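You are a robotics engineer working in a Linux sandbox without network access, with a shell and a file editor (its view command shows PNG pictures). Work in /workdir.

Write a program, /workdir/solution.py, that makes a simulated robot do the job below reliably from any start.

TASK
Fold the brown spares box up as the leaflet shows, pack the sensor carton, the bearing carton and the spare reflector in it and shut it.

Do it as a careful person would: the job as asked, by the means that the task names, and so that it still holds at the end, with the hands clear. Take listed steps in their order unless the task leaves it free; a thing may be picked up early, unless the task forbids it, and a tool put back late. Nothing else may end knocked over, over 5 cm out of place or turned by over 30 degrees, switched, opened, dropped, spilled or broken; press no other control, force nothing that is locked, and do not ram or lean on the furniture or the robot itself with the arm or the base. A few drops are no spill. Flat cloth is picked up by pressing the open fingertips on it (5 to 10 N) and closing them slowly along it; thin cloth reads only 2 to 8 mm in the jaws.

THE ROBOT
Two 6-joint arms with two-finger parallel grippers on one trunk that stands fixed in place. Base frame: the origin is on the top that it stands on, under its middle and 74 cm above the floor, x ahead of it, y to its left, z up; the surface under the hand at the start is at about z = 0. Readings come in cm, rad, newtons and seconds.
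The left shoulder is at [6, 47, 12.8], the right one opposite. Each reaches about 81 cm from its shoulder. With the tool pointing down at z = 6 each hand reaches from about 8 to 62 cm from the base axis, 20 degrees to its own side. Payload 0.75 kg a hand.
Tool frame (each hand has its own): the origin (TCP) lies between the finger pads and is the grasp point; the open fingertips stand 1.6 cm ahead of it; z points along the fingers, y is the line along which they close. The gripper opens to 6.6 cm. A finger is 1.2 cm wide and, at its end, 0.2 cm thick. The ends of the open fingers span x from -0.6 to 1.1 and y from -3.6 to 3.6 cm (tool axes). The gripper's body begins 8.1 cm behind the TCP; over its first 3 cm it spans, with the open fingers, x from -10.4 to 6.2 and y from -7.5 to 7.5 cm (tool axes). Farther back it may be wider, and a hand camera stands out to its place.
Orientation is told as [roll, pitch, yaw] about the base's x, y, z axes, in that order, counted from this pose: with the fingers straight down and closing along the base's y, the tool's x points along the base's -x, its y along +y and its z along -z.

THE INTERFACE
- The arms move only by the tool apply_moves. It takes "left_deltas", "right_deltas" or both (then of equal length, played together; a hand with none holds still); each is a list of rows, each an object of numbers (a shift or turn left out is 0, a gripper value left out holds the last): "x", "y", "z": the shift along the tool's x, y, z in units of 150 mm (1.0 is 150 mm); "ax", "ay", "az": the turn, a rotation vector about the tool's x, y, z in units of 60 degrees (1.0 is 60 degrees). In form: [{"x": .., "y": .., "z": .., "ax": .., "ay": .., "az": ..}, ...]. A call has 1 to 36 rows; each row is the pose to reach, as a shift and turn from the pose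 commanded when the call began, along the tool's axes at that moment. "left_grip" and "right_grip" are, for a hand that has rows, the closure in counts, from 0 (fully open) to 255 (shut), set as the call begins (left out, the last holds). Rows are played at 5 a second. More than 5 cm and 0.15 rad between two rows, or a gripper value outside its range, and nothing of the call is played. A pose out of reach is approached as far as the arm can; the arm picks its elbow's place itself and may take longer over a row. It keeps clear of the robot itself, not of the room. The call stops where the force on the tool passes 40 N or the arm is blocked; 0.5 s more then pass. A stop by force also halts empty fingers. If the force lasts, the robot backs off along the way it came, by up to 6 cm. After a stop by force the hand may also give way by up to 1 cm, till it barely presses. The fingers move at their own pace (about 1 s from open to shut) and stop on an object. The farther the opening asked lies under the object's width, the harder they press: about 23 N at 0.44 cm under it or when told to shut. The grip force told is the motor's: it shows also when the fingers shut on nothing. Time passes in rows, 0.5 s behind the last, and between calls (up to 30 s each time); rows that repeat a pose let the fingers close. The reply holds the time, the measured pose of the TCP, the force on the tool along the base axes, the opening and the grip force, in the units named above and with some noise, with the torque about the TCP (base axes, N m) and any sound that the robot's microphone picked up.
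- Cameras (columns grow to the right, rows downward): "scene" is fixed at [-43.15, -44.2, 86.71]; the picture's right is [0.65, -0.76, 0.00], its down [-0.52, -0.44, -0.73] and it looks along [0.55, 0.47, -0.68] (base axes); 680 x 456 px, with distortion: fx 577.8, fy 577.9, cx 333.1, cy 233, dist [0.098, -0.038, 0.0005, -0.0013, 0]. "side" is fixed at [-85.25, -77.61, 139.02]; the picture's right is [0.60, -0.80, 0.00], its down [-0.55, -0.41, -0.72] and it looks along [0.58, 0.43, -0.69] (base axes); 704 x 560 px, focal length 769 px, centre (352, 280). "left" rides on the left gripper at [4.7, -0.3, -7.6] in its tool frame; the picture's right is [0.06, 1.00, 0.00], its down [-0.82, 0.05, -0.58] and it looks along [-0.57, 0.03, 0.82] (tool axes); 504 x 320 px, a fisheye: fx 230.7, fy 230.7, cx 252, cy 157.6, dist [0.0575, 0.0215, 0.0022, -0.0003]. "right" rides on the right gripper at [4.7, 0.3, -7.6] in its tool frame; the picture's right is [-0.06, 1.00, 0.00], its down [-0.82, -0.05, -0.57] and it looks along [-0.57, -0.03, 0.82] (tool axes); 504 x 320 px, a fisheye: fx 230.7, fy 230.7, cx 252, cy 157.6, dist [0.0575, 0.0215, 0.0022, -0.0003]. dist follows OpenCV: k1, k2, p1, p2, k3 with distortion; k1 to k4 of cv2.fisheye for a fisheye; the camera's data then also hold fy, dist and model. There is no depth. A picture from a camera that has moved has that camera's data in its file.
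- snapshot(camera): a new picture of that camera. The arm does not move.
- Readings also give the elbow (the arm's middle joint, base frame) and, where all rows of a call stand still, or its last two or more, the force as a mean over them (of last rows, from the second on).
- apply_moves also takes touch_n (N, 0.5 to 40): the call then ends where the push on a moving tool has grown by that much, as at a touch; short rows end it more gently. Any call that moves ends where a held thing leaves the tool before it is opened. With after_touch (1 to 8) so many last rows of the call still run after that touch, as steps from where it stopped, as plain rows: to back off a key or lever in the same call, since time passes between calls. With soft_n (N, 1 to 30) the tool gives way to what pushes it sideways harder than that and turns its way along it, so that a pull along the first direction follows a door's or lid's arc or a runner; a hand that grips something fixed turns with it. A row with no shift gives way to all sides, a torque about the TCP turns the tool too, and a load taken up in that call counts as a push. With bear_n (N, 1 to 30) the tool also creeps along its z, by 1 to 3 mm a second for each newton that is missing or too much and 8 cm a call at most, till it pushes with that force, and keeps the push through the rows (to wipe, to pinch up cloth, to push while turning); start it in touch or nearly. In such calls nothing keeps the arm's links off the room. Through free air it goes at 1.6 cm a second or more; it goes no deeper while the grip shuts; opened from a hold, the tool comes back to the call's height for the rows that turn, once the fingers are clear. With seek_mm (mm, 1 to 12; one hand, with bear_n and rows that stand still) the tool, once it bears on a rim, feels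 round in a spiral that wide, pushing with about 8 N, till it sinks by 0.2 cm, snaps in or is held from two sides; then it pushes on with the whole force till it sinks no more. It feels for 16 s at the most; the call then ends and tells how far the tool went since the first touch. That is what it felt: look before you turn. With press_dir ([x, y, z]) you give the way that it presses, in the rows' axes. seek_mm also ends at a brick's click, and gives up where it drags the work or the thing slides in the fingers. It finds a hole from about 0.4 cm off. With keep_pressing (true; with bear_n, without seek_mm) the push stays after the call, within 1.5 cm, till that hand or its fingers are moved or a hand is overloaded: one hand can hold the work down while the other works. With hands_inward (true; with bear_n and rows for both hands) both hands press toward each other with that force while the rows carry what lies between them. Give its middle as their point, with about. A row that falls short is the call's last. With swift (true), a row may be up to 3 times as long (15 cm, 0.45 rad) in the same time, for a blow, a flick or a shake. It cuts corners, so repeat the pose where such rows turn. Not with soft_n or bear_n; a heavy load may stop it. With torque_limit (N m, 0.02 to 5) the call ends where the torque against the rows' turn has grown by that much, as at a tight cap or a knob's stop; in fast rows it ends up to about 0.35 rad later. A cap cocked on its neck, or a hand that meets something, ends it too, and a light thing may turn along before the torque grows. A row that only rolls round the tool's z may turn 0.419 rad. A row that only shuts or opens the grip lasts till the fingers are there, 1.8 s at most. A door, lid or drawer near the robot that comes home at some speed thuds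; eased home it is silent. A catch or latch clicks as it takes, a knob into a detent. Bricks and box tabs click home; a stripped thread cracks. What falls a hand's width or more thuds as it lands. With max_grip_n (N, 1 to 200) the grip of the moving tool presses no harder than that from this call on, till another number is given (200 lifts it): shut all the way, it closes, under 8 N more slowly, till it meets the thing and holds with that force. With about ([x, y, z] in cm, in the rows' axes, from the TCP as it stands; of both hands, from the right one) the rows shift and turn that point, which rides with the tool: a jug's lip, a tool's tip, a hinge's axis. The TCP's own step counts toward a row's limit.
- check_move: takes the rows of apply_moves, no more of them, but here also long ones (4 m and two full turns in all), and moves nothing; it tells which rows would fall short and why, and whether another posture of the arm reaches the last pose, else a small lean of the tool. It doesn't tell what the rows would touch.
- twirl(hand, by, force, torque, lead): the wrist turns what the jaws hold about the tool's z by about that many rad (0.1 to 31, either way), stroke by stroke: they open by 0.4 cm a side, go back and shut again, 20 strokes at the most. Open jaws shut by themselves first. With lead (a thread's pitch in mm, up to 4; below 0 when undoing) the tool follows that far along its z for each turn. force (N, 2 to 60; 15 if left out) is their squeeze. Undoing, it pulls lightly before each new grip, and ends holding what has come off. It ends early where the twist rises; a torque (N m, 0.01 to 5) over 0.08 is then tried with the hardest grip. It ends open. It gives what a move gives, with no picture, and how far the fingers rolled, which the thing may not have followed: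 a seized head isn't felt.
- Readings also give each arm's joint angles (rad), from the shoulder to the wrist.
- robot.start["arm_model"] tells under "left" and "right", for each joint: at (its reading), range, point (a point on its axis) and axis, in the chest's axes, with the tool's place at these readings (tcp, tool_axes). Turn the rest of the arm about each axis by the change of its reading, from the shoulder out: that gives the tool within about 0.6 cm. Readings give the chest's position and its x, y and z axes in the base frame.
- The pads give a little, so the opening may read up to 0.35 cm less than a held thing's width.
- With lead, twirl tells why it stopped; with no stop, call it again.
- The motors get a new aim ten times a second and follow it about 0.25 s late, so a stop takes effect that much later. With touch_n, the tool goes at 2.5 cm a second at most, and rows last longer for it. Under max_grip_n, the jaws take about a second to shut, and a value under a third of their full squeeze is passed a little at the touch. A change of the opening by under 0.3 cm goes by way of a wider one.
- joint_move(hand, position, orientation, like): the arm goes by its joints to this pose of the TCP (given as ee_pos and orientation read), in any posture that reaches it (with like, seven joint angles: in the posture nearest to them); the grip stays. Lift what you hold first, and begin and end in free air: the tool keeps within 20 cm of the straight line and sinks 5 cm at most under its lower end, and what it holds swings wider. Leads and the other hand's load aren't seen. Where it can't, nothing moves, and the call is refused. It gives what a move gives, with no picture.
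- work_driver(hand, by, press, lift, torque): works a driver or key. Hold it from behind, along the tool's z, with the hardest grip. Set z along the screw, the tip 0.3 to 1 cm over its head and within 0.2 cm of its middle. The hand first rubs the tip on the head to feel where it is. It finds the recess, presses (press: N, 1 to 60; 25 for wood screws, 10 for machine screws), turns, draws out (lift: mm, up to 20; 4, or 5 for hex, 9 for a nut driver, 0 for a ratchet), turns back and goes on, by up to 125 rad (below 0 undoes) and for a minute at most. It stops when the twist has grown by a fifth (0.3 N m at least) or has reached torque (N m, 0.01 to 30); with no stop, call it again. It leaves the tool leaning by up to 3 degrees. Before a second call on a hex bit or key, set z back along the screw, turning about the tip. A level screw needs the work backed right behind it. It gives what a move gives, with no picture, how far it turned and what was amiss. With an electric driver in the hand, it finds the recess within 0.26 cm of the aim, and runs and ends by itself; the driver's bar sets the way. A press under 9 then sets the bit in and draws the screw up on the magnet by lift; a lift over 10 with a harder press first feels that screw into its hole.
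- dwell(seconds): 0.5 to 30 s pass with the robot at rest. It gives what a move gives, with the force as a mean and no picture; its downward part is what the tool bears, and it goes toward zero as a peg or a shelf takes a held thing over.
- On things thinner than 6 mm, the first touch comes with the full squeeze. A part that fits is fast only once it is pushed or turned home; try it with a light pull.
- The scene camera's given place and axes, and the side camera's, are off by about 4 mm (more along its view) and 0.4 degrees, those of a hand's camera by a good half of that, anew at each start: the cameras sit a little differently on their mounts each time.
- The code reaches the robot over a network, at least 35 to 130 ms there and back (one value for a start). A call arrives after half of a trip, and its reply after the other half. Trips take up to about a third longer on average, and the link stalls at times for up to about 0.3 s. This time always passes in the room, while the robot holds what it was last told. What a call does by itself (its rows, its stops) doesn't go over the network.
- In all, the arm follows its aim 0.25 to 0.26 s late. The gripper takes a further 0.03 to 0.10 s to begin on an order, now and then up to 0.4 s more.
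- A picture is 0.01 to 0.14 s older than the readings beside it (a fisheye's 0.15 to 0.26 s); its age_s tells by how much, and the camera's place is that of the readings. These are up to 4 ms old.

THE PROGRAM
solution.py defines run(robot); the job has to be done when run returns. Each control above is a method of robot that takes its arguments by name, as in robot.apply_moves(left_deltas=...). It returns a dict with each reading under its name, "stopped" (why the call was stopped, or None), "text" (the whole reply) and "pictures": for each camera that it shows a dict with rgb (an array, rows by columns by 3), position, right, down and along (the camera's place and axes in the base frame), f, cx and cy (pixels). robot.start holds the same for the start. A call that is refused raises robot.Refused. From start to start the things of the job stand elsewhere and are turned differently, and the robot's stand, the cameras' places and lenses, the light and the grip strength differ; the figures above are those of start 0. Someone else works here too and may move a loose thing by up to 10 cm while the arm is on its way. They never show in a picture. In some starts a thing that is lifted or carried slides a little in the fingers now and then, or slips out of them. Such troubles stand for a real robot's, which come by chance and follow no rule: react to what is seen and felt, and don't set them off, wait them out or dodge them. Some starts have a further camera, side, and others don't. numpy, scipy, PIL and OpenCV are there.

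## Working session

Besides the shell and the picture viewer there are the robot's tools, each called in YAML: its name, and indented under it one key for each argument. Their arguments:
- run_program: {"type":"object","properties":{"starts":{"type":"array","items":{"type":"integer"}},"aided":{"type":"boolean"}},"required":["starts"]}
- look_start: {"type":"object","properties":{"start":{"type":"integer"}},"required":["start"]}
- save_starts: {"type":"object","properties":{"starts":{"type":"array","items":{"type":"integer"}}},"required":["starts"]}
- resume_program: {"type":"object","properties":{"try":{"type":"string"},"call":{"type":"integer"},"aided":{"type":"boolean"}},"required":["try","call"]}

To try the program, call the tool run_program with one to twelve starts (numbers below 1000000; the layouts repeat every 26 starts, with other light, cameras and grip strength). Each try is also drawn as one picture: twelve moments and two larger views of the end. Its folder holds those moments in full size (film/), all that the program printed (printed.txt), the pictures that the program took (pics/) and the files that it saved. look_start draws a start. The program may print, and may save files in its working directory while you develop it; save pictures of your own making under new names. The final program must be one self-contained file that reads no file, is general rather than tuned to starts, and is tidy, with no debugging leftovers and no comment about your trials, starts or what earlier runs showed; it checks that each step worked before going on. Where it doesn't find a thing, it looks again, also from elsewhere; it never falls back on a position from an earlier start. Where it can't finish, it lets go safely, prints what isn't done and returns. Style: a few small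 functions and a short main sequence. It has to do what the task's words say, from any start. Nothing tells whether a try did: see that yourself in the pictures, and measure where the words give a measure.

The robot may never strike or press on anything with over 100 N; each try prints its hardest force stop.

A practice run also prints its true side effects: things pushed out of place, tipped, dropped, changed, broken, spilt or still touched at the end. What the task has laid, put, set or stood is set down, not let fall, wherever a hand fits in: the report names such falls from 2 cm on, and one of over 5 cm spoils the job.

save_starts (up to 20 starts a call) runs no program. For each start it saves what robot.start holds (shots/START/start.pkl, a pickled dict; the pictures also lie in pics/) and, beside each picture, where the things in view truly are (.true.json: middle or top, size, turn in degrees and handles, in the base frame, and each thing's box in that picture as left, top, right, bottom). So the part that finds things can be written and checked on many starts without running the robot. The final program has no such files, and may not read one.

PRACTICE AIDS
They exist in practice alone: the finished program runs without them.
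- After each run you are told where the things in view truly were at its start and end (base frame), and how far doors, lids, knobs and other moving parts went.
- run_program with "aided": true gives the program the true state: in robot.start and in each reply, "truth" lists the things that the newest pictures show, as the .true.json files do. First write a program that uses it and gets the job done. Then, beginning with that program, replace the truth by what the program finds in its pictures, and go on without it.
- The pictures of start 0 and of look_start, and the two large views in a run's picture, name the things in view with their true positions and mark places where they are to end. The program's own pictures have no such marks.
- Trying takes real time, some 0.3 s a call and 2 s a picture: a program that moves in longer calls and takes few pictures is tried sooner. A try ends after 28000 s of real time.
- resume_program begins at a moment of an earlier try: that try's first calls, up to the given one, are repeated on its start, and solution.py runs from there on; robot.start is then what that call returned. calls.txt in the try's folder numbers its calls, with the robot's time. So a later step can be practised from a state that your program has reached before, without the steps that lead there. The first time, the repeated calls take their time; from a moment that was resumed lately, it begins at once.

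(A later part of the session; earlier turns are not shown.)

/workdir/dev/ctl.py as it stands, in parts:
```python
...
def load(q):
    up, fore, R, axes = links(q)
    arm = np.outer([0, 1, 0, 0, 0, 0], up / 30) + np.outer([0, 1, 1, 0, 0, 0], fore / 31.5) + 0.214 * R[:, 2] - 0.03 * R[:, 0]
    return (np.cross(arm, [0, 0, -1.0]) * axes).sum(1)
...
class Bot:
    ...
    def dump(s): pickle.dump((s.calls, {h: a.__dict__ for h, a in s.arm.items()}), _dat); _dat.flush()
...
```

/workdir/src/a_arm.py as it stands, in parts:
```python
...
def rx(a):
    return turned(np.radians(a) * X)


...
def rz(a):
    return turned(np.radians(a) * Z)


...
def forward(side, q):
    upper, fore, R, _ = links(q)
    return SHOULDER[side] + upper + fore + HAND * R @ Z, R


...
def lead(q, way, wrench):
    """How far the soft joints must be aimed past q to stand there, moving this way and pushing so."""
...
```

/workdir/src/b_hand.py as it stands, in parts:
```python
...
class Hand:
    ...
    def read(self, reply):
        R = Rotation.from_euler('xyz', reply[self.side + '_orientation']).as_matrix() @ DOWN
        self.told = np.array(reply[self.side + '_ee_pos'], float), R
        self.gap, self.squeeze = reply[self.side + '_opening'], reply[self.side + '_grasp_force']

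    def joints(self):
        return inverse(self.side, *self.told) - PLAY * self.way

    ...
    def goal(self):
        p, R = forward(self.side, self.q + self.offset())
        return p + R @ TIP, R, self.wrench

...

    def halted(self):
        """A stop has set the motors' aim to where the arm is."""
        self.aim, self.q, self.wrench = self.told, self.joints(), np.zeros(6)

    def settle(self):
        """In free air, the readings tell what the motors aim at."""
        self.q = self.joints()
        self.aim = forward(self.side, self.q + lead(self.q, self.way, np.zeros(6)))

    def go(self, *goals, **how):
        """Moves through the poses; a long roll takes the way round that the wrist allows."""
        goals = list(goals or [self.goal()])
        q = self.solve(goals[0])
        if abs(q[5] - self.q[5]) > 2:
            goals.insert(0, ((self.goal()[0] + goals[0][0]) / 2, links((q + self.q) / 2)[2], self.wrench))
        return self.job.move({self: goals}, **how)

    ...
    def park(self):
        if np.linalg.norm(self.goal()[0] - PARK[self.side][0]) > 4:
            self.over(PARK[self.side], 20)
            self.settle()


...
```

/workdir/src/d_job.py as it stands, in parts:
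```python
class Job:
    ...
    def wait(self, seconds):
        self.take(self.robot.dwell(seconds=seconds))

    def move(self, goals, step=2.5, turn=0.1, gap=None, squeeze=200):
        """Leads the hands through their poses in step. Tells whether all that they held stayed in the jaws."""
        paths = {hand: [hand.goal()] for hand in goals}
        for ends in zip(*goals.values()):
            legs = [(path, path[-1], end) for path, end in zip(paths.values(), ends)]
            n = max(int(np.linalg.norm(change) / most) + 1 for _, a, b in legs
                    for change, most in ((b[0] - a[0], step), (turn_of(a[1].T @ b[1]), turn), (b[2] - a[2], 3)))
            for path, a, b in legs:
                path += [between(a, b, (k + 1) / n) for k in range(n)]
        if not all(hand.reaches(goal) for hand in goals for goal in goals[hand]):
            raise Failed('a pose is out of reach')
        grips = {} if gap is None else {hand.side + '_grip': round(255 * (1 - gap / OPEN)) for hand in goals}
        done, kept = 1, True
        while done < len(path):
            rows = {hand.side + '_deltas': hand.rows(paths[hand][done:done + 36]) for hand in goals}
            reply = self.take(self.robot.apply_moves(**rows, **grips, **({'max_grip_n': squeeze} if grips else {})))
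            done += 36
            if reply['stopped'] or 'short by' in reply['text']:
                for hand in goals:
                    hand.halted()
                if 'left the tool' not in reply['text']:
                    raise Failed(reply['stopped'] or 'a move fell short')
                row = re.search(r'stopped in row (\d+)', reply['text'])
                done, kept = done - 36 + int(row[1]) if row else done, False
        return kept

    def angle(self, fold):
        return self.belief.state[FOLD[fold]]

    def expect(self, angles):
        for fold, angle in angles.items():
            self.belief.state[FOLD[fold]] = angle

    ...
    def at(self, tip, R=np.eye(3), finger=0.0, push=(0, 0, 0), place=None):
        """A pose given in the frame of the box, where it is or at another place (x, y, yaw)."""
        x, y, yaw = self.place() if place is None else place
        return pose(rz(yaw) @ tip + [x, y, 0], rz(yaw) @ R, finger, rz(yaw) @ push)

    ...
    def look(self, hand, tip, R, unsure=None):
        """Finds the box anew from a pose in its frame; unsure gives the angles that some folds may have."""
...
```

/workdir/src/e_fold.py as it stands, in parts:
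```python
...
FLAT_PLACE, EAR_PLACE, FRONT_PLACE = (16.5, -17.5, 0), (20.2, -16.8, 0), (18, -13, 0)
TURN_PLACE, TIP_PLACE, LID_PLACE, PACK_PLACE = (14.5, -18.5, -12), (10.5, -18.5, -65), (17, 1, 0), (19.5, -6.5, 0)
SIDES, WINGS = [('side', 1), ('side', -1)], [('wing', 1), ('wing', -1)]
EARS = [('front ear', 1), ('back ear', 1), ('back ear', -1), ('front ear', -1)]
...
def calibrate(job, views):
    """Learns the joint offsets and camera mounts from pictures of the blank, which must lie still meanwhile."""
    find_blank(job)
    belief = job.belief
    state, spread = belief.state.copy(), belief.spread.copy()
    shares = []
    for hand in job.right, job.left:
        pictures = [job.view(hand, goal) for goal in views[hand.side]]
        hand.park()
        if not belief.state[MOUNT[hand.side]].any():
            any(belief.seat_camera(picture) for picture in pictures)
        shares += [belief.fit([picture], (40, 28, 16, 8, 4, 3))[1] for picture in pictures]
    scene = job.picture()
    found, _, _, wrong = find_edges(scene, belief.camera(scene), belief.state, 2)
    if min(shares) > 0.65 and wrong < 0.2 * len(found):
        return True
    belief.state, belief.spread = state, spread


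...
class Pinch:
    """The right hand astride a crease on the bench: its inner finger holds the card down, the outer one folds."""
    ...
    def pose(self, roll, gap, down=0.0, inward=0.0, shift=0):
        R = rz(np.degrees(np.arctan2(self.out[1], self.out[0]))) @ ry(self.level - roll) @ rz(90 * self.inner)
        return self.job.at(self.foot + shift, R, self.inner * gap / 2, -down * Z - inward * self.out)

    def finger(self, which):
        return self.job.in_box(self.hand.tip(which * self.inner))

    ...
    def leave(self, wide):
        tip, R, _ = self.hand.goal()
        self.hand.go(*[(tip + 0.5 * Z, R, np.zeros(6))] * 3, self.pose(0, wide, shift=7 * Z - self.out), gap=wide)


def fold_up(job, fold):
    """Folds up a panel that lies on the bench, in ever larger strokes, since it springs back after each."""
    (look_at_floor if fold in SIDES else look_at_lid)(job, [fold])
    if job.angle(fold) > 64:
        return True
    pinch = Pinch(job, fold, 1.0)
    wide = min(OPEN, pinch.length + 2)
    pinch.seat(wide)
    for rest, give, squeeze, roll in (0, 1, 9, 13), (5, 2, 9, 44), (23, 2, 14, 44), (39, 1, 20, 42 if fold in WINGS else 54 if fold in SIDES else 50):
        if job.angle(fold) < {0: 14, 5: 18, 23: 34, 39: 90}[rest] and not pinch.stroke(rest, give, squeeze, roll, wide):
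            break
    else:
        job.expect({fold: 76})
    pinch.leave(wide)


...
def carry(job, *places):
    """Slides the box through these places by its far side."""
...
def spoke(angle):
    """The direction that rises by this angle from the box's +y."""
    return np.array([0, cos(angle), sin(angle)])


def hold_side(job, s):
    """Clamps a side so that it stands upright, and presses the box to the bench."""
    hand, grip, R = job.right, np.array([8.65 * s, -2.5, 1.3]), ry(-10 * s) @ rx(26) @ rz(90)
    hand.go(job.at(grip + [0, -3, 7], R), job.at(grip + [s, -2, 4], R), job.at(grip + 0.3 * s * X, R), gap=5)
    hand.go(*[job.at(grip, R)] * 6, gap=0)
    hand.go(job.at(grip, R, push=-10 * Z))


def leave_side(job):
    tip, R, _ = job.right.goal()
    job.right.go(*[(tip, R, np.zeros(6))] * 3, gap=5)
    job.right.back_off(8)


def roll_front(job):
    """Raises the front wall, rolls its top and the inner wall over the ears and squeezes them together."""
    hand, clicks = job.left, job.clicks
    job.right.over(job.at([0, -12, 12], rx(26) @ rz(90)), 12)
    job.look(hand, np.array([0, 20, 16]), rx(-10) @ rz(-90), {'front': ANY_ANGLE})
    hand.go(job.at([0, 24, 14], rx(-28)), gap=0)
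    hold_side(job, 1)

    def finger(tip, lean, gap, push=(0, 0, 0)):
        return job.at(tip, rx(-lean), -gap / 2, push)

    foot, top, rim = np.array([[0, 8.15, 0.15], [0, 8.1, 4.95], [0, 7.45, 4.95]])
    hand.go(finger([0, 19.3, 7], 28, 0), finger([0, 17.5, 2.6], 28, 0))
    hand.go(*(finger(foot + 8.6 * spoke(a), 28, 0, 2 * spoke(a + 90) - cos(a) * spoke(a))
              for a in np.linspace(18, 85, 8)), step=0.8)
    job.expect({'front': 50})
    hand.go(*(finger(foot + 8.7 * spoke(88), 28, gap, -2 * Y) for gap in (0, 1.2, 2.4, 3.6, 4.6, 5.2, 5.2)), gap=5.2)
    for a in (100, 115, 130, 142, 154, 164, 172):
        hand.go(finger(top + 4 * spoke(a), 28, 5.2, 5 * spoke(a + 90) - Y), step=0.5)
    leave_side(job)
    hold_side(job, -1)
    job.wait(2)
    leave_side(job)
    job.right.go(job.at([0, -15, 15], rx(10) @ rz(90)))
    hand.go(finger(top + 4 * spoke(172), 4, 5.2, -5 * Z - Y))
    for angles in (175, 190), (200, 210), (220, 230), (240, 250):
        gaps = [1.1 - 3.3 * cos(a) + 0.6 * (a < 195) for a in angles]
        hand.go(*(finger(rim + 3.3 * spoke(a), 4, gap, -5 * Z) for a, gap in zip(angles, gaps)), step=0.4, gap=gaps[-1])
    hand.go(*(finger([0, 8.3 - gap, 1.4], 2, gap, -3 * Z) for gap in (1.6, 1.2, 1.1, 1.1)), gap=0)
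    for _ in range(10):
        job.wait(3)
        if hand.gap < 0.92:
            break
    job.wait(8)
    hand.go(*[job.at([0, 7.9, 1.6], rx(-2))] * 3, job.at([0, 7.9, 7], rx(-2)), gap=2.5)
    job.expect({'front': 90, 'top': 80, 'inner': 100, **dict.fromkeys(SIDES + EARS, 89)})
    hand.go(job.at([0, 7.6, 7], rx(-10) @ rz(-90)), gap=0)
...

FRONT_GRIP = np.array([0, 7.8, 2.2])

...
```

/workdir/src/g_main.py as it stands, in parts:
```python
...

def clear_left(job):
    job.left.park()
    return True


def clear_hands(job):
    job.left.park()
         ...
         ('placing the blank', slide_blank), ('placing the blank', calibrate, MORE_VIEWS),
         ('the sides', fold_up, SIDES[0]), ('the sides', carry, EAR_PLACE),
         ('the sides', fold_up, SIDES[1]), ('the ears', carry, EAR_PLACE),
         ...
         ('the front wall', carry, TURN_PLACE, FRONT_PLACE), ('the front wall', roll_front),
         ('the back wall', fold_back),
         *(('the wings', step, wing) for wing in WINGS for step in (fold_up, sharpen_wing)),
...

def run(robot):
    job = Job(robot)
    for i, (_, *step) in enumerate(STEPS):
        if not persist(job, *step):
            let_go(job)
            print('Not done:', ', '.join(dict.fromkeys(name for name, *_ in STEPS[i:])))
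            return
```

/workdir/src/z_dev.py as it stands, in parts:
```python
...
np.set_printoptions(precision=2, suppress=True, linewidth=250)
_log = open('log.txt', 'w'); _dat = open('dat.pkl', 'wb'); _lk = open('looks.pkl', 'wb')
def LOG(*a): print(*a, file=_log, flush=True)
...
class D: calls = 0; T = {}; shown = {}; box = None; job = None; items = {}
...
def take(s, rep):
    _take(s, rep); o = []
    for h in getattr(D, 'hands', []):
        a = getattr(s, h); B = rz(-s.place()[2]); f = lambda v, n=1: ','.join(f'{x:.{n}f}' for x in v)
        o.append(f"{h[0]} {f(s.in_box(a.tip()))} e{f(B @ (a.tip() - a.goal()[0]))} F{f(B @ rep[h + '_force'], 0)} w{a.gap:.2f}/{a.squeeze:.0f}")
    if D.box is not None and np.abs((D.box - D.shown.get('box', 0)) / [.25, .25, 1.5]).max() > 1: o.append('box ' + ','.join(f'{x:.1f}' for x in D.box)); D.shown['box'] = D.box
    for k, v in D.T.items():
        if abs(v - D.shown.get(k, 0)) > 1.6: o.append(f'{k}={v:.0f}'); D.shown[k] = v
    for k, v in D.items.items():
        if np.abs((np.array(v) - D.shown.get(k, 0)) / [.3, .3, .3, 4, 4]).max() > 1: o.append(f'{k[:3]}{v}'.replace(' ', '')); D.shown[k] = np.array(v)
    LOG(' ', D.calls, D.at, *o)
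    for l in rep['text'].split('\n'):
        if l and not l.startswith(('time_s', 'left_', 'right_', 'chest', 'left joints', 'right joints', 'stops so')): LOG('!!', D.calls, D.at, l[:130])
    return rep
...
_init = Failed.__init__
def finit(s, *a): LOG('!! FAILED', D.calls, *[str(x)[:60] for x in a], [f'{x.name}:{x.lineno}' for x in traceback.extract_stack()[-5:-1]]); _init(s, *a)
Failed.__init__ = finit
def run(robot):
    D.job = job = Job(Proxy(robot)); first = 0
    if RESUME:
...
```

```bash
cd /workdir; sed -i 's/np.array(\[8.65 \* s, -2.5, 1.3\])/np.array([8.65 * s, -2.5, 1.8])/' src/e_fold.py; ./C 054_start6 83 101 | sed 's/stroke//'; echo; ./C 054_start6 128 141| sed 's/stroke//'; echo;  ./C 054_start3 128 136| sed 's/stroke//'; echo; ./C 054_start11 119 128| sed 's/stroke//'
```

```text
  83 seat:663 r 10.7,-0.1,1.2 e-0.2,-0.1,-0.2 F1,1,1 w6.59/0
  84 seat:665 r 10.8,-0.2,0.3 e-0.2,-0.2,-0.1 F0,0,6 w6.57/0
  85 seat:668 r 10.9,-0.1,0.2 e-0.0,-0.1,-0.0 F2,3,19 w6.57/0
  86 seat:672 r 11.0,0.0,-0.0 e0.1,0.1,-0.0 F0,2,15 w6.57/0
  87 seat:672 r 10.9,0.0,-0.0 e-0.0,0.1,-0.1 F0,2,13 w6.57/0
  88 :679 r 10.4,-0.3,0.0 e-0.0,-0.2,-0.0 F5,2,12 w5.55/8
  89 :684 r 10.1,-0.2,0.7 e-0.3,-0.1,0.0 F4,3,13 w5.47/8 box 16.5,-18.1,3.0 S+=16
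  90 :685 r 10.1,-0.2,0.7 e-0.3,-0.1,0.0 F4,3,12 w5.47/7
  91 :692 r 10.4,-0.1,0.8 e-0.5,-0.1,0.1 F-6,-4,12 w6.59/1 box 16.2,-18.2,3.0 S+=3
  92 :693 r 10.6,-0.2,-0.0 e-0.3,-0.2,-0.0 F-6,-4,21 w6.44/0
  93 :679 r 10.6,-0.5,0.0 e0.2,-0.4,-0.0 F6,1,13 w5.15/8 box 16.5,-18.1,2.0
  94 :684 r 9.5,-0.3,1.7 e-0.1,-0.2,-0.1 F3,2,16 w4.50/7 box 16.1,-18.2,2.0 S+=47
  95 :685 r 9.4,-0.3,1.8 e-0.1,-0.2,-0.1 F2,3,17 w4.48/8
  96 :692 r 10.2,-0.1,2.6 e0.1,-0.1,0.2 F-1,1,5 w6.52/0 S+=23
  97 :693 r 11.2,-0.4,-0.1 e0.3,-0.4,-0.1 F-1,-2,18 w6.55/0
  98 :679 r 10.2,-0.4,0.1 e0.1,-0.4,0.1 F5,2,14 w3.91/13 S+=25
  99 :684 r 8.6,-0.1,1.6 e-0.5,-0.0,0.1 F-4,-3,22 w3.86/13 box 15.6,-18.3,3.0 S+=70
  100 :685 r 8.6,-0.1,1.6 e-0.5,-0.0,0.1 F-2,-2,23 w3.86/13
  101 :692 r 9.7,0.1,2.5 e-0.5,0.2,0.2 F-5,-2,9 w6.54/0 S+=38

  128 seat:663 r -10.9,-0.1,1.6 e0.1,-0.1,0.2 F-0,1,1 w6.59/0
  129 seat:665 r -10.9,-0.1,0.3 e0.1,-0.1,-0.1 F-0,-4,16 w6.57/0
  130 seat:668 r -10.9,0.0,0.2 e0.0,0.0,-0.0 F-2,-3,30 w6.54/0
  131 seat:672 r -11.0,-0.0,0.1 e-0.0,-0.0,0.0 F1,-0,28 w6.59/0
  132 seat:672 r -11.0,-0.0,0.1 e-0.0,-0.0,0.0 F1,-0,30 w6.59/0
  133 :679 r -11.2,-0.0,0.1 e-0.8,-0.0,-0.0 F-10,-2,26 w5.83/8 box 20.2,-16.8,2.0
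  134 :684 r -10.8,-0.0,0.7 e-0.2,-0.0,-0.0 F-6,-1,21 w5.78/8 S-=17
  135 :685 r -10.8,-0.0,0.7 e-0.2,-0.0,-0.0 F-6,-1,20 w5.76/8
  136 :692 r -10.9,0.1,0.8 e0.0,0.1,0.0 F0,1,10 w6.52/0 S-=4
  137 :693 r -11.2,-0.0,0.1 e-0.2,-0.0,-0.0 F-0,2,19 w6.55/0
  138 :679 r -10.9,-0.1,0.1 e-0.6,-0.1,-0.0 F-8,-1,20 w5.81/9
  139 :684 r -10.0,-0.3,1.8 e-0.2,-0.3,-0.4 F-5,-3,12 w4.71/3 box 20.8,-16.8,2.0 S-=51
  140 :685 r -9.4,-0.4,1.3 e0.4,-0.4,-0.8 F-2,-1,4 w3.38/0 box 21.3,-17.0,1.0 S-=23
  141 leave:698 r -9.8,-0.1,7.0 e0.2,-0.1,-0.1 F1,2,0 w6.57/0 box 22.0,-16.8,1.0

  128 seat:663 r -11.1,-0.1,1.4 e-0.1,-0.1,0.0 F-0,0,0 w6.57/0
  129 seat:665 r -10.9,-0.2,0.4 e0.1,-0.2,0.0 F-1,-1,7 w6.57/0
  130 seat:668 r -10.9,0.0,0.2 e0.1,0.0,-0.1 F-1,1,19 w6.54/0
  131 seat:672 r -10.9,-0.0,0.1 e0.0,-0.0,-0.0 F-1,1,21 w6.57/0
  132 seat:672 r -10.8,0.0,0.1 e0.1,-0.0,-0.0 F0,2,20 w6.60/1
  133 :679 r -10.6,0.0,0.1 e-0.3,0.0,-0.0 F-7,-1,19 w5.85/9
  134 :684 r -10.4,0.0,0.8 e0.1,0.0,-0.0 F-4,-1,16 w5.79/6 S-=17
  135 :685 r -9.8,0.1,0.6 e0.7,0.1,-0.2 F-1,-0,15 w4.41/0 S-=1
  136 leave:698 r -9.8,0.1,7.1 e0.1,0.0,0.0 F1,-1,-2 w6.60/0 box 19.9,-16.8,0.0

  119 seat:672 r -10.8,-0.0,0.1 e0.0,0.0,-0.0 F1,2,24 w6.56/0
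  120 :679 r -10.7,-0.1,0.1 e-0.5,0.0,-0.0 F-7,1,22 w5.92/7
  121 :684 r -10.5,0.0,0.8 e0.0,0.1,-0.0 F-4,0,17 w5.82/8 S-=17
  122 :685 r -10.5,0.0,0.8 e0.0,0.1,-0.0 F-4,-1,18 w5.82/8
  123 :692 r -10.6,0.1,0.9 e0.2,0.1,0.0 F2,1,7 w6.59/0 S-=4
  124 :693 r -10.9,-0.1,0.1 e-0.0,-0.0,-0.0 F1,3,14 w6.59/0
  125 :679 r -10.5,-0.3,0.1 e-0.2,-0.2,-0.0 F-5,1,14 w5.82/7 box 20.9,-16.7,1.0
  126 :684 r -9.3,-0.4,1.6 e0.5,-0.3,-0.6 F-2,-1,4 w4.10/0 box 21.2,-16.9,0.0 S-=20
  127 :685 r -9.2,-0.4,1.4 e0.6,-0.4,-0.8 F-2,-2,1 w3.46/0
  128 leave:698 r -9.7,-0.1,7.1 e0.1,-0.0,-0.0 F-1,2,-1 w6.56/0 box 21.7,-16.8,-1.0
```

```bash
cd /workdir; ./C 054_start0 137 160 | grep -v -E 'view|seat' | sed 's/stroke//'
```

```text
  138 :679 r -10.7,-0.1,0.1 e-0.4,-0.1,-0.0 F-5,2,14 w5.34/8
  139 :684 r -9.6,-0.3,1.7 e-0.0,-0.3,-0.4 F-4,-3,8 w4.09/7 box 21.9,-17.1,-1.0 S-=64
  140 :685 r -9.5,-0.3,1.7 e0.0,-0.3,-0.4 F-3,-3,6 w4.06/7
  141 :692 r -9.9,-0.1,2.5 e0.1,-0.0,-0.0 F2,2,0 w6.58/0 box 22.3,-16.8,-1.0 S-=35
  142 :693 r -10.9,-0.3,0.1 e-0.0,-0.2,-0.0 F1,3,8 w6.61/0
  143 :679 r -10.4,-0.4,0.2 e-0.3,-0.4,0.0 F0,1,0 w3.10/0 box 21.3,-17.1,0.0 S-=44
!! 143 :679 stopped in row 5 (right hand): the held thing left the tool; the commanded pose is now the measured one
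  144 :679 r -9.7,-0.3,0.2 e0.4,-0.2,0.0 F-3,-5,14 w2.96/0 box 21.8,-17.0,-1.0 S-=46
  145 leave:698 r -9.9,0.1,7.5 e0.0,0.2,0.3 F-1,1,-1 w6.58/0 box 22.8,-17.0,-1.0 S-=35
V 150 ok 239 0.91 [ 23.  -17.4  -1.4] [ 0.2 -0.4 -0.4] S-=31/35
  156 :679 r -10.2,-0.1,0.2 e0.1,-0.1,0.0 F-3,-2,23 w3.22/4 box 22.1,-17.1,-1.0 S-=55
  157 :684 r -9.6,-0.2,1.2 e-0.5,-0.2,-0.1 F-4,-3,16 w2.84/0 S-=101
  158 :685 r -9.5,-0.2,1.2 e-0.5,-0.2,-0.1 F-5,-4,14 w2.84/0
  159 leave:698 r -10.3,-0.2,7.2 e-0.2,-0.2,0.1 F1,3,0 w6.61/0 box 24.1,-17.1,-3.0 S-=57
```

```bash
cd /workdir
python3 - <<'E'
p='src/e_fold.py'; s=open(p).read()
s=s.replace('''    if job.angle(fold) > 64:
        return True
    pinch = Pinch(job, fold, 1.0)''','''    if job.angle(fold) > (73 if fold in SIDES else 64):
        return True
    if fold == SIDES[1]:
        carry(job, EAR_PLACE)
    pinch = Pinch(job, fold, 1.0)''')
s=s.replace('''        self.hand.go(*[(tip + 0.5 * Z, R, np.zeros(6))] * 3, self.pose(0, wide, shift=7 * Z - self.out), gap=wide)''','''        self.hand.go((tip + 0.7 * Z, R, np.zeros(6)))
        self.hand.go(*[self.hand.goal()] * 3, self.pose(0, wide, shift=7 * Z - self.out), gap=wide)''')
s=s.replace('''        job.expect({fold: 76})''','''        job.expect({fold: 78})''')
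s=s.replace('''        return True
    hand, grip = job.right, np.array([-5.15, 7.8, 2.6])''','''        return True
    carry(job, TURN_PLACE, TIP_PLACE)
    hand, grip = job.right, np.array([-5.15, 7.8, 2.6])''')
s=s.replace("job.right.go(*[(tip, R, np.zeros(6))] * 3, gap=5)","job.right.go(*[(tip, R, np.zeros(6))] * 3, gap=4)")
open(p,'w').write(s)
p='src/g_main.py'; s=open(p).read()
s=s.replace("def clear_left(job):\n    job.left.park()\n    return True\n\n\n","")
a=s.index("         ('the sides', fold_up"); b=s.index("         ('the back wall'")
s=s[:a]+'''         *(('the sides', fold_up, side) for side in SIDES),
         ('the ears', carry, EAR_PLACE), *(('the ears', fold_ear, ear) for ear in EARS),
         ('the front wall', crease_front), ('the front wall', carry, TURN_PLACE, FRONT_PLACE), ('the front wall', roll_front),
'''+s[b:]
open(p,'w').write(s)
p='mk'; s=open(p).read()
s=s.replace("if d[0]==int(a[2]): res=pickle.dumps(d)","if d[0]==int(a[2].split(':')[0]): res=pickle.dumps((int(a[2].split(':')[-1]),*d[1:]))")
open(p,'w').write(s)
p='src/z_dev.py'; s=open(p).read()
s=s.replace("def finit(s, *a): ","def finit(s, *a):\n    D.fails = getattr(D, 'fails', 0) + 1\n    if D.fails > MAXFAIL: raise SystemExit\n    ")
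s=s.replace("def run(robot):\n    D.job","MAXFAIL = 4\ndef run(robot):\n    try: _run(robot)\n    except SystemExit: LOG('## CUT')\ndef _run(robot):\n    D.job")
open(p,'w').write(s)
E
./mk 21 054_start3 14:13
```

```text
resume at call 268
```

resume_program:
  try: "054_start3"
  call: 268
  aided: true

```text
start 3: the program ran to its end; ended at 794 s after 103 calls; force stops 0; side effects: none; picture: runs/057_start3/film.png
truly, at the start (base frame, cm): brown spares box middle [12.8, -22.0, 0.2], turned 171.0 degrees; sensor carton middle [13.1, 16.1, 1.5], turned 176.0 degrees; brown spares box inside top [12.8, -22.1, 0.3], turned 171.0 degrees; bearing carton middle [14.1, 24.0, 1.4], turned 176.0 degrees; spare reflector middle [15.1, 31.9, 1.3], turned 169.0 degrees; brown spares box left front ear middle [25.4, -13.0, 0.2], turned to -0.0 degrees (shut 90.0, open 0.0); brown spares box inner wall middle [15.2, -6.1, 0.2], turned to 0.0 degrees (shut 90.0, open 0.0); orange wiper middle [35.2, 35.7, 1.9], its own corners [[25.3, 33.6, 2.6], [26.5, 41.3, 0.1], [45.1, 45.6, 0.1], [32.3, 31.2, 1.0]], 28% lying open; brown spares box wall top middle [14.8, -8.8, 0.2], turned to -0.0 degrees (shut 90.0, open 0.0); brown spares box front wall middle [14.4, -11.5, 0.2], turned to -0.0 degrees (shut 90.0, open 0.0); blue t-shirt middle [57.2, 37.6, 4.6], its own corners (two of the hem, then the upper outer ends) [[47.3, 41.9, 0.2], [50.5, 40.0, 0.1], [47.5, 33.6, 3.1], [47.5, 35.1, 0.4]], the middle of its top edge [63.0, 35.4, 7.9], 13% lying open; leaflet middle [48.3, -19.1, 13.3], turned -86.0 degrees; spares tray middle [14.1, 24.0, 0.7], turned 173.0 degrees; brown spares box left side middle [23.8, -23.6, 0.2], turned to 0.0 degrees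 (shut 90.0, open 0.0); brown spares box right front ear middle [3.5, -9.7, 0.2], turned to -0.0 degrees (shut 90.0, open 0.0); brown spares box right side middle [1.9, -20.3, 0.2], turned to 0.0 degrees (shut 90.0, open 0.0)
truly, at the end (base frame, cm): brown spares box middle [34.9, 37.8, 3.5], turned -178.0 degrees; sensor carton middle [13.1, 16.1, 1.5], turned 176.0 degrees; brown spares box inside top [34.9, 37.6, 3.6], turned -178.0 degrees; bearing carton middle [14.1, 24.0, 1.4], turned 176.0 degrees; spare reflector middle [15.1, 31.9, 1.3], turned 169.0 degrees; brown spares box wall top middle [34.6, 45.3, 8.8], turned to 75.4 degrees (shut 90.0, open 0.0); brown spares box inner wall middle [34.6, 45.1, 6.5], turned to 103.5 degrees (shut 90.0, open 0.0); brown spares box front wall middle [34.6, 45.8, 6.4], turned to 89.6 degrees (shut 90.0, open 0.0); brown spares box right front ear middle [28.9, 45.3, 6.2], turned to 89.6 degrees (shut 90.0, open 0.0); brown spares box left front ear middle [40.4, 45.6, 6.5], turned to 89.6 degrees (shut 90.0, open 0.0); brown spares box right side middle [26.3, 37.3, 5.8], turned to 91.5 degrees (shut 90.0, open 0.0); brown spares box left side middle [43.6, 37.9, 6.0], turned to 88.7 degrees (shut 90.0, open 0.0); brown spares box right back ear middle [29.3, 29.5, 5.3], turned to 87.4 degrees (shut 90.0, open 0.0); orange wiper middle [35.2, 35.8, 1.2], its own corners [[25.3, 34.4, 1.5], [26.5, 41.4, 0.1], [45.2, 45.8, 0.1], [31.8, 30.3, 0.8]], 30% lying open; brown spares box left back ear middle [41.2, 29.9, 5.6], turned to 87.0 degrees (shut 90.0, open 0.0); brown spares box back wall middle [35.3, 27.2, 2.7], turned to -4.7 degrees (shut 90.0, open 0.0)
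truly, parts that move: brown spares box left front ear turns from 90 (shut) to 0 (open) degrees: -0 at the start, -0 to 90.4 on the way, 89.6 at the end; brown spares box inner wall turns from 90 (shut) to 0 (open) degrees: 0 at the start, 0 to 111 on the way, 103.5 at the end; brown spares box wall top turns from 90 (shut) to 0 (open) degrees: -0 at the start, -0 to 98.3 on the way, 75.4 at the end; brown spares box front wall turns from 90 (shut) to 0 (open) degrees: -0 at the start, -0 to 90.5 on the way, 89.6 at the end; brown spares box left side turns from 90 (shut) to 0 (open) degrees: 0 at the start, 0 to 92.1 on the way, 88.7 at the end; brown spares box right front ear turns from 90 (shut) to 0 (open) degrees: -0 at the start, -0 to 103.2 on the way, 89.6 at the end; brown spares box right side turns from 90 (shut) to 0 (open) degrees: 0 at the start, 0 to 91.6 on the way, 91.5 at the end; brown spares box left back ear turns from 90 (shut) to 0 (open) degrees: 87.6 at the start, 87 to 87.6 on the way, 87 at the end
```

```bash
cd /workdir; N=50 ./L '057*'
```

```text
== 057_start3
# 13 268 roll_front [] 21:12:37
V 273 ok 289 0.98 [ 18.  -12.7  -0.1] [ 0.3 -0.1  0.9] BE+=95/88 FW=22/23
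!! 300 roll_front:854 stopped in row 4 (left hand): the held thing left the tool; the commanded pose is now the measured one
!! 301 roll_front:854 stopped in row 3 (left hand): the held thing left the tool; the commanded pose is now the measured one
!! 316 roll_front:867 heard: click, click
# 14 319 fold_back [] 21:15:59
V 323 LOST 74 0.24 [ 18.  -12.7  -0.1] [-16.6 -50.1   2.9] WT=80/75 IW=100/105 BW=0/-31 t=0/25
V 327 LOST 73 0.23 [ 18.  -12.7  -0.1] [-16.7 -50.1   2.9] WT=80/75 IW=100/105 BW=0/-31 t=0/25
V 331 LOST 63 0.2 [ 18.  -12.7  -0.1] [-16.7 -50.1   2.9] WT=80/75 IW=100/105 BW=0/-31 t=0/25
V 335 LOST 67 0.19 [ 18.  -12.7  -0.1] [-16.7 -50.1   2.9] WT=80/75 IW=100/105 BW=0/-31 t=0/25
!! FAILED 335 the box was not recognised ['persist:978', 'fold_back:889', 'look_at_floor:631', 'look:548']
V 347 ok 250 0.81 [35.9 37.9  0.6] [ 1.   0.1 -1.4] S+=81/89 FW=84/90 WT=80/75 BW=0/-8
!! FAILED 347 a pose is out of reach ['view:536', 'over:190', 'go:175', 'move:491']
!! FAILED 355 a pose is out of reach ['view:536', 'over:190', 'go:175', 'move:491']
!! FAILED 363 a pose is out of reach ['view:536', 'over:190', 'go:175', 'move:491']
## CUT
```

```bash
cd /workdir; ./C 057_start3 288 319 | grep -v view: | sed 's/roll_front//'
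```

```text
  288 leave_side:823 r 8.4,-2.9,1.2 e-0.3,-0.4,-0.6 F-0,-0,-0 w4.02/0
  289 leave_side:824 r 7.4,-6.1,8.8 e0.0,-0.1,-0.1 F0,1,-2 w4.02/0 WT=72
  290 hold_side:816 r -9.0,-2.5,1.8 e-0.0,0.0,-0.0 F-1,-2,1 w5.04/0 IW=12 WT=74 S+=88
  291 hold_side:817 r -8.7,-2.4,1.8 e-0.0,0.1,-0.0 F-3,-2,3 w0.36/33 IW=11 WT=78 FE-=90 S-=92
  292 hold_side:818 r -8.6,-2.3,1.7 e0.0,0.2,-0.1 F-3,2,12 w0.36/33
  293 :848 r -8.6,-2.3,1.8 e0.0,0.2,-0.0 F-2,2,12 w0.33/33
  294 leave_side:823 r -8.6,-2.5,1.4 e0.0,-0.0,-0.4 F-2,1,-0 w4.05/0 WT=80 S-=88
  295 leave_side:824 r -7.3,-6.0,8.8 e0.1,0.0,-0.1 F-1,0,-2 w4.05/0
  296 :850 r 0.0,-15.0,15.0 e0.0,0.0,-0.0 F-0,1,-2 w4.05/0
  297 :851 l -0.2,7.0,4.5 e-0.2,0.3,-0.8 F-2,2,2 w5.16/0 box 17.7,-12.6,1.0 WT=86
  298 :854 l -0.1,7.1,3.5 e-0.1,0.4,-0.7 F1,-1,6 w4.92/0 IW=13 WT=98 S+=90
  299 :854 l -0.1,6.9,2.5 e-0.1,0.4,-0.6 F-0,1,6 w3.93/0 box 17.8,-12.3,0.0 IW=26
  300 :854 l -0.2,7.3,1.8 e-0.2,0.4,-0.5 F0,1,0 w3.60/2 box 17.7,-12.0,0.0 IW=39
!! 300 :854 stopped in row 4 (left hand): the held thing left the tool; the commanded pose is now the measured one
  301 :854 l -0.1,7.4,2.3 e-0.1,-0.1,0.6 F0,5,0 w2.46/4 box 17.7,-12.5,-1.0 IW=53 WT=96 LID=2 BW=-2
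!! 301 :854 stopped in row 3 (left hand): the held thing left the tool; the commanded pose is now the measured one
  302 :855 l 0.1,7.3,2.2 e0.1,-0.5,0.8 F1,-5,1 w1.74/33 box 18.1,-12.9,0.0 IW=64 LID=0 BW=-0
  303 :857 l 0.1,7.3,2.2 e0.1,-0.5,0.8 F-0,-4,1 w1.71/32 IW=66
  304 :857 l 0.1,7.3,2.3 e0.1,-0.4,0.9 F1,-4,0 w1.71/32 IW=67 WT=93
  305 :857 l 0.1,7.3,2.3 e0.1,-0.4,0.9 F1,-3,2 w1.68/31 IW=69
  306 :857 l 0.1,7.3,2.4 e0.1,-0.4,1.0 F1,-3,-0 w1.65/30 IW=71 WT=90
  307 :857 l 0.1,7.3,2.4 e0.1,-0.4,1.0 F1,-2,1 w1.62/30 IW=73
  308 :857 l 0.1,7.3,2.4 e0.1,-0.4,1.0 F1,-2,-0 w1.62/29 IW=75 WT=88
  309 :857 l 0.1,7.3,2.4 e0.1,-0.4,1.0 F0,-2,1 w1.59/28 IW=76
  310 :857 l 0.1,7.3,2.5 e0.1,-0.4,1.1 F0,-1,-0 w1.56/27 WT=86
  311 :857 l 0.1,7.4,2.5 e0.1,-0.4,1.1 F-0,-2,1 w1.53/27 IW=79
  312 :857 l 0.1,7.4,2.5 e0.1,-0.4,1.1 F1,0,1 w1.53/26 WT=84
  313 :860 l 0.1,7.4,2.5 e0.1,-0.4,1.1 F-1,-0,1 w1.47/24 IW=84 WT=82
  314 :861 l 0.0,7.5,8.1 e0.0,-0.4,1.1 F0,1,-2 w2.52/2 box 18.1,-11.7,0.0 t=8 IW=66 WT=76 FW=87 S+=88
  315 :863 l -0.2,6.7,8.6 e-0.2,-0.9,1.6 F0,-9,1 w1.32/32 box 11.5,-9.9,-67.0 t=25 IW=111 WT=69 FW=90 BW=-7
  316 :867 l 0.8,7.8,5.1 e0.8,0.2,-0.0 F1,-7,8 w1.71/33 box 12.6,-9.3,-60.0 t=18 IW=101 WT=79 S-=92
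!! 316 :867 heard: click, click
  317 :868 l 1.2,8.3,9.6 e1.2,0.3,-0.4 F2,-4,-4 w1.68/33 box 13.2,-8.4,-63.0 t=16 IW=103 WT=76
  318 park:194 l 0.9,8.2,19.5 e0.9,0.2,-0.5 F-1,3,-4 w1.08/31 box 12.6,-7.0,-82.0 t=24 BW=-12
  319 park:194 l 15.6,57.3,22.7 e1.7,-0.4,0.7 F-1,-0,-2 w0.84/23 box 34.6,37.4,-3.0 IW=105 BW=-6
# 14 319 fold_back [] 21:15:59
```

```bash
cd /workdir; python3 - <<'E'
p='src/e_fold.py'; s=open(p).read()
a=s.index("    hand.go(*(finger([0, 8.3 - gap, 1.4]"); b=s.index("FRONT_GRIP =")
s=s[:a]+'''    hand.go(*(finger([0, 8.3 - gap, 0.9], 2, gap, -3 * Z) for gap in (1.6, 1.2, 1.1, 1.1)), gap=0)
    for _ in range(20):
        job.wait(5)
        if hand.gap < 0.92:
            break
    job.wait(8)
    rolled = 0.6 < hand.gap < 0.92
    hand.go(*[job.at([0, 7.9, 1.3], rx(-2))] * 3, job.at([0, 7.9, 9], rx(-2)), gap=3)
    job.expect({'front': 90, 'top': 80, 'inner': 100, **dict.fromkeys(SIDES + EARS, 89)} if rolled else {'top': 50})
    return rolled


def latch_front(job):
    """Presses on the wall top till both tabs are heard to click into their slots."""
    hand, R = job.left, rx(-10) @ rz(-90)
    job.look(hand, np.array([0, 12, 16]), R)
    hand.go(job.at([0, 7.6, 7], R), gap=0)
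    for force in 3, 8, 14:
        if job.clicks < 2:
            hand.go(*[job.at([0, 7.6, 5.1], R, push=-force * Z)] * 5, step=0.4)
    hand.go(job.at([0, 8, 10], R))
    return job.clicks >= 2


'''+s[b:]
s=s.replace("hand, clicks = job.left, job.clicks\n","hand, job.clicks = job.left, 0\n")
s=s.replace('''    for a in (100, 115, 130, 142, 154, 164, 172):
        hand.go(finger(top + 4 * spoke(a), 28, 5.2, 5 * spoke(a + 90) - Y), step=0.5)
''','''    hand.go(*(finger(top + 4 * spoke(a), 28, 5.2, 5 * spoke(a + 90) - Y) for a in range(100, 173, 6)), step=0.2)
''')
open(p,'w').write(s)
p='src/g_main.py'; s=open(p).read()
s=s.replace(" ('the front wall', roll_front),\n         ","\n         ('the front wall', roll_front), ('the front wall', latch_front), ")
open(p,'w').write(s)
p='src/b_hand.py'; s=open(p).read()
a=s.index("    def halted("); b=s.index("    def go(")
s=s[:a]+'''    def settle(self, load=0.0):
        """Works out from the readings what the motors aim at, in free air or borne up by a load."""
        self.q, self.wrench = self.joints(), np.zeros(6)
        self.aim = forward(self.side, self.q + lead(self.q, self.way, np.r_[-load * Z, 0, 0, 0]))

'''+s[b:]
s=s.replace("reply[self.side + '_grasp_force']\n","reply[self.side + '_grasp_force']\n        self.load = reply[self.side + '_force'][2]\n")
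open(p,'w').write(s)
p='src/d_job.py'; s=open(p).read()
s=s.replace("hand.halted()","hand.settle(hand.load)")
open(p,'w').write(s)
p='src/z_dev.py'; s=open(p).read()
s=s.replace("        a = getattr(s, h); B =","        a = getattr(s, h); pickle.dump((D.calls, h, a.aim, a.told, a.way, a.wrench, rep[h + '_force'], rep[h + '_torque'], rep['stopped']), _raw); _raw.flush(); B =")
s=s.replace("_lk = open('looks.pkl', 'wb')","_lk = open('looks.pkl', 'wb'); _raw = open('raw.pkl', 'wb')")
open(p,'w').write(s)
E
./mk 22 054_start3 14:13
```

```text
resume at call 268
```

resume_program:
  try: "054_start3"
  call: 268
  aided: true

```text
start 3: the program ran to its end; ended at 1164 s after 283 calls; force stops 2, the hardest at 47 N; side effects: none; picture: runs/058_start3/film.png
truly, at the start (base frame, cm): brown spares box middle [12.8, -22.0, 0.2], turned 171.0 degrees; sensor carton middle [13.1, 16.1, 1.5], turned 176.0 degrees; brown spares box inside top [12.8, -22.1, 0.3], turned 171.0 degrees; bearing carton middle [14.1, 24.0, 1.4], turned 176.0 degrees; spare reflector middle [15.1, 31.9, 1.3], turned 169.0 degrees; brown spares box left front ear middle [25.4, -13.0, 0.2], turned to -0.0 degrees (shut 90.0, open 0.0); brown spares box inner wall middle [15.2, -6.1, 0.2], turned to 0.0 degrees (shut 90.0, open 0.0); orange wiper middle [35.2, 35.7, 1.9], its own corners [[25.3, 33.6, 2.6], [26.5, 41.3, 0.1], [45.1, 45.6, 0.1], [32.3, 31.2, 1.0]], 28% lying open; brown spares box wall top middle [14.8, -8.8, 0.2], turned to -0.0 degrees (shut 90.0, open 0.0); brown spares box front wall middle [14.4, -11.5, 0.2], turned to -0.0 degrees (shut 90.0, open 0.0); blue t-shirt middle [57.2, 37.6, 4.6], its own corners (two of the hem, then the upper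 outer ends) [[47.3, 41.9, 0.2], [50.5, 40.0, 0.1], [47.5, 33.6, 3.1], [47.5, 35.1, 0.4]], the middle of its top edge [63.0, 35.4, 7.9], 13% lying open; leaflet middle [48.3, -19.1, 13.3], turned -86.0 degrees; spares tray middle [14.1, 24.0, 0.7], turned 173.0 degrees; brown spares box left side middle [23.8, -23.6, 0.2], turned to 0.0 degrees (shut 90.0, open 0.0); brown spares box right front ear middle [3.5, -9.7, 0.2], turned to -0.0 degrees (shut 90.0, open 0.0); brown spares box right side middle [1.9, -20.3, 0.2], turned to 0.0 degrees (shut 90.0, open 0.0)
truly, at the end (base frame, cm): brown spares box middle [14.7, -0.2, 4.7], turned 169.0 degrees; sensor carton middle [13.1, 16.1, 1.5], turned 176.0 degrees; brown spares box inside top [14.7, -0.4, 4.7], turned 169.0 degrees; bearing carton middle [14.1, 24.0, 1.4], turned 176.0 degrees; spare reflector middle [15.1, 31.9, 1.3], turned 169.0 degrees; orange wiper middle [35.2, 35.7, 1.9], its own corners [[25.3, 33.6, 2.6], [26.5, 41.3, 0.1], [45.1, 45.6, 0.1], [32.3, 31.2, 1.0]], 28% lying open; brown spares box left lid wing middle [19.3, -21.1, 2.0], turned to 81.3 degrees (shut 90.0, open 0.0); blue t-shirt middle [57.2, 37.6, 4.6], its own corners (two of the hem, then the upper outer ends) [[47.3, 41.9, 0.2], [50.5, 40.0, 0.1], [47.5, 33.6, 3.1], [47.5, 35.1, 0.4]], the middle of its top edge [63.0, 35.4, 7.9], 13% lying open; brown spares box lid flap middle [9.2, -28.5, 0.2], turned to 0.4 degrees (shut 90.0, open 0.0); leaflet middle [48.3, -19.1, 13.3], turned -86.0 degrees; spares tray middle [14.1, 24.0, 0.7], turned 173.0 degrees; brown spares box lid middle [11.0, -19.1, 0.2], turned to -0.2 degrees (shut 90.0, open 0.0); brown spares box left back ear middle [19.1, -9.2, 2.3], turned to 86.3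 degrees (shut 90.0, open 0.0); brown spares box left side middle [23.0, -3.2, 6.7], turned to 88.7 degrees (shut 90.0, open 0.0); brown spares box back wall middle [12.9, -9.3, 0.2], turned to 33.8 degrees (shut 90.0, open 0.0); brown spares box right lid wing middle [1.1, -17.5, 0.2], turned to 0.4 degrees (shut 90.0, open 0.0)
truly, parts that move: brown spares box left front ear turns from 90 (shut) to 0 (open) degrees: -0 at the start, -0 to 90 on the way, 89.6 at the end; brown spares box inner wall turns from 90 (shut) to 0 (open) degrees: 0 at the start, 0 to 106.8 on the way, 99 at the end; brown spares box wall top turns from 90 (shut) to 0 (open) degrees: -0 at the start, -0 to 98.3 on the way, 80 at the end; brown spares box front wall turns from 90 (shut) to 0 (open) degrees: -0 at the start, -0 to 90.5 on the way, 89.5 at the end; brown spares box left side turns from 90 (shut) to 0 (open) degrees: 0 at the start, 0 to 92.1 on the way, 88.7 at the end; brown spares box right front ear turns from 90 (shut) to 0 (open) degrees: -0 at the start, -0 to 104.2 on the way, 89.6 at the end; brown spares box right side turns from 90 (shut) to 0 (open) degrees: 0 at the start, 0 to 91.6 on the way, 88.7 at the end; brown spares box left back ear turns from 90 (shut) to 0 (open) degrees: 87.6 at the start, 86.3 to 89.4 on the way, 86.3 at the end
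Not done: the wings
```

```bash
cd /workdir; N=50 W=140 ./L '058*'
```

```text
== 058_start3
# 13 268 roll_front [] 21:19:48
V 273 ok 289 0.98 [ 18.  -12.7  -0.1] [ 0.3 -0.1  0.9] BE+=95/88 FW=22/23
!! 296 roll_front:850 stopped in row 2 (left hand): the held thing left the tool; the commanded pose is now the measured one
# 14 302 latch_front [] 21:22:08
V 307 ok 226 0.97 [ 18.3 -13.1  -0.3] [ 0.5 -0.1  0.7] WT=80/74 IW=100/104 BW=0/-6
!! 309 latch_front:870 heard: click, click
# 15 310 fold_back [] 21:22:25
V 316 ok 196 0.98 [ 18.3 -13.   -0.4] [ 0.5 -0.1  0.6] BW=0/-6
V 331 ok 244 0.96 [16.2  0.4  0.6] [ 0.2 -0.2  0.6] t=38/39
# 16 331 fold_up [('wing', 1)] 21:23:50
V 335 ok 255 0.97 [16.2  0.3  0.6] [ 0.2 -0.2  0.6] W+=1/1
V 350 ok 254 0.96 [16.1  0.2  0.2] [ 0.2 -0.1  0.2] W+=5/2
V 383 ok 243 0.98 [14.7 -0.3  1.2] [ 0.2 -0.3  0.2] W+=72/72
# 17 383 sharpen_wing [('wing', 1)] 21:26:49
V 387 ok 249 0.98 [14.8 -0.2  1.3] [ 0.2 -0.2  0.3] W+=72/72
V 407 ok 246 0.97 [14.8 -0.3  1.3] [ 0.3 -0.3  0.3] W+=81/80
V 411 ok 246 0.96 [14.8 -0.3  1.3] [ 0.3 -0.2  0.3] W+=81/80
!! 414 sharpen_wing:725 stopped in row 2 (right hand): the force on the tool passed its limit at 47 N (the readings are from after the stop)
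!! FAILED 414 stopped in row 2 (right hand): the force on the tool passed  ['persist:980', 'sharpen_wing:725', 'go:172', 'move:499']
V 428 ok 260 0.96 [14.7 -0.3  1. ] [ 0.3 -0.2 -0. ] W+=80/80
V 448 ok 261 0.96 [14.7 -0.3  1.2] [ 0.3 -0.2  0.2] W+=80/80
V 452 ok 267 0.97 [14.8 -0.3  1.1] [ 0.3 -0.2  0.1] W+=81/80
V 472 ok 264 0.97 [14.7 -0.3  1.2] [ 0.3 -0.2  0.2] W+=81/81
V 476 ok 265 0.97 [14.7 -0.3  1.1] [ 0.3 -0.2  0.1] W+=82/81
V 496 ok 261 0.97 [14.8 -0.3  1.2] [ 0.3 -0.2  0.2] W+=81/81
V 500 ok 263 0.97 [14.8 -0.3  1.1] [ 0.3 -0.2  0.1] W+=81/81
!! 510 sharpen_wing:732 stopped in row 2 (right hand): the force on the tool passed its limit at 42 N (the readings are from after the stop)
!! FAILED 510 stopped in row 2 (right hand): the force on the tool passed  ['persist:980', 'sharpen_wing:732', 'go:172', 'move:499']
V 523 ok 262 0.97 [ 15.2   0.9 -10.6] [ 0.2 -0.3  0.4] W+=81/81
V 543 ok 242 0.99 [ 15.2   0.9 -10.5] [ 0.2 -0.2  0.5] W+=81/81
## GAVE UP
```

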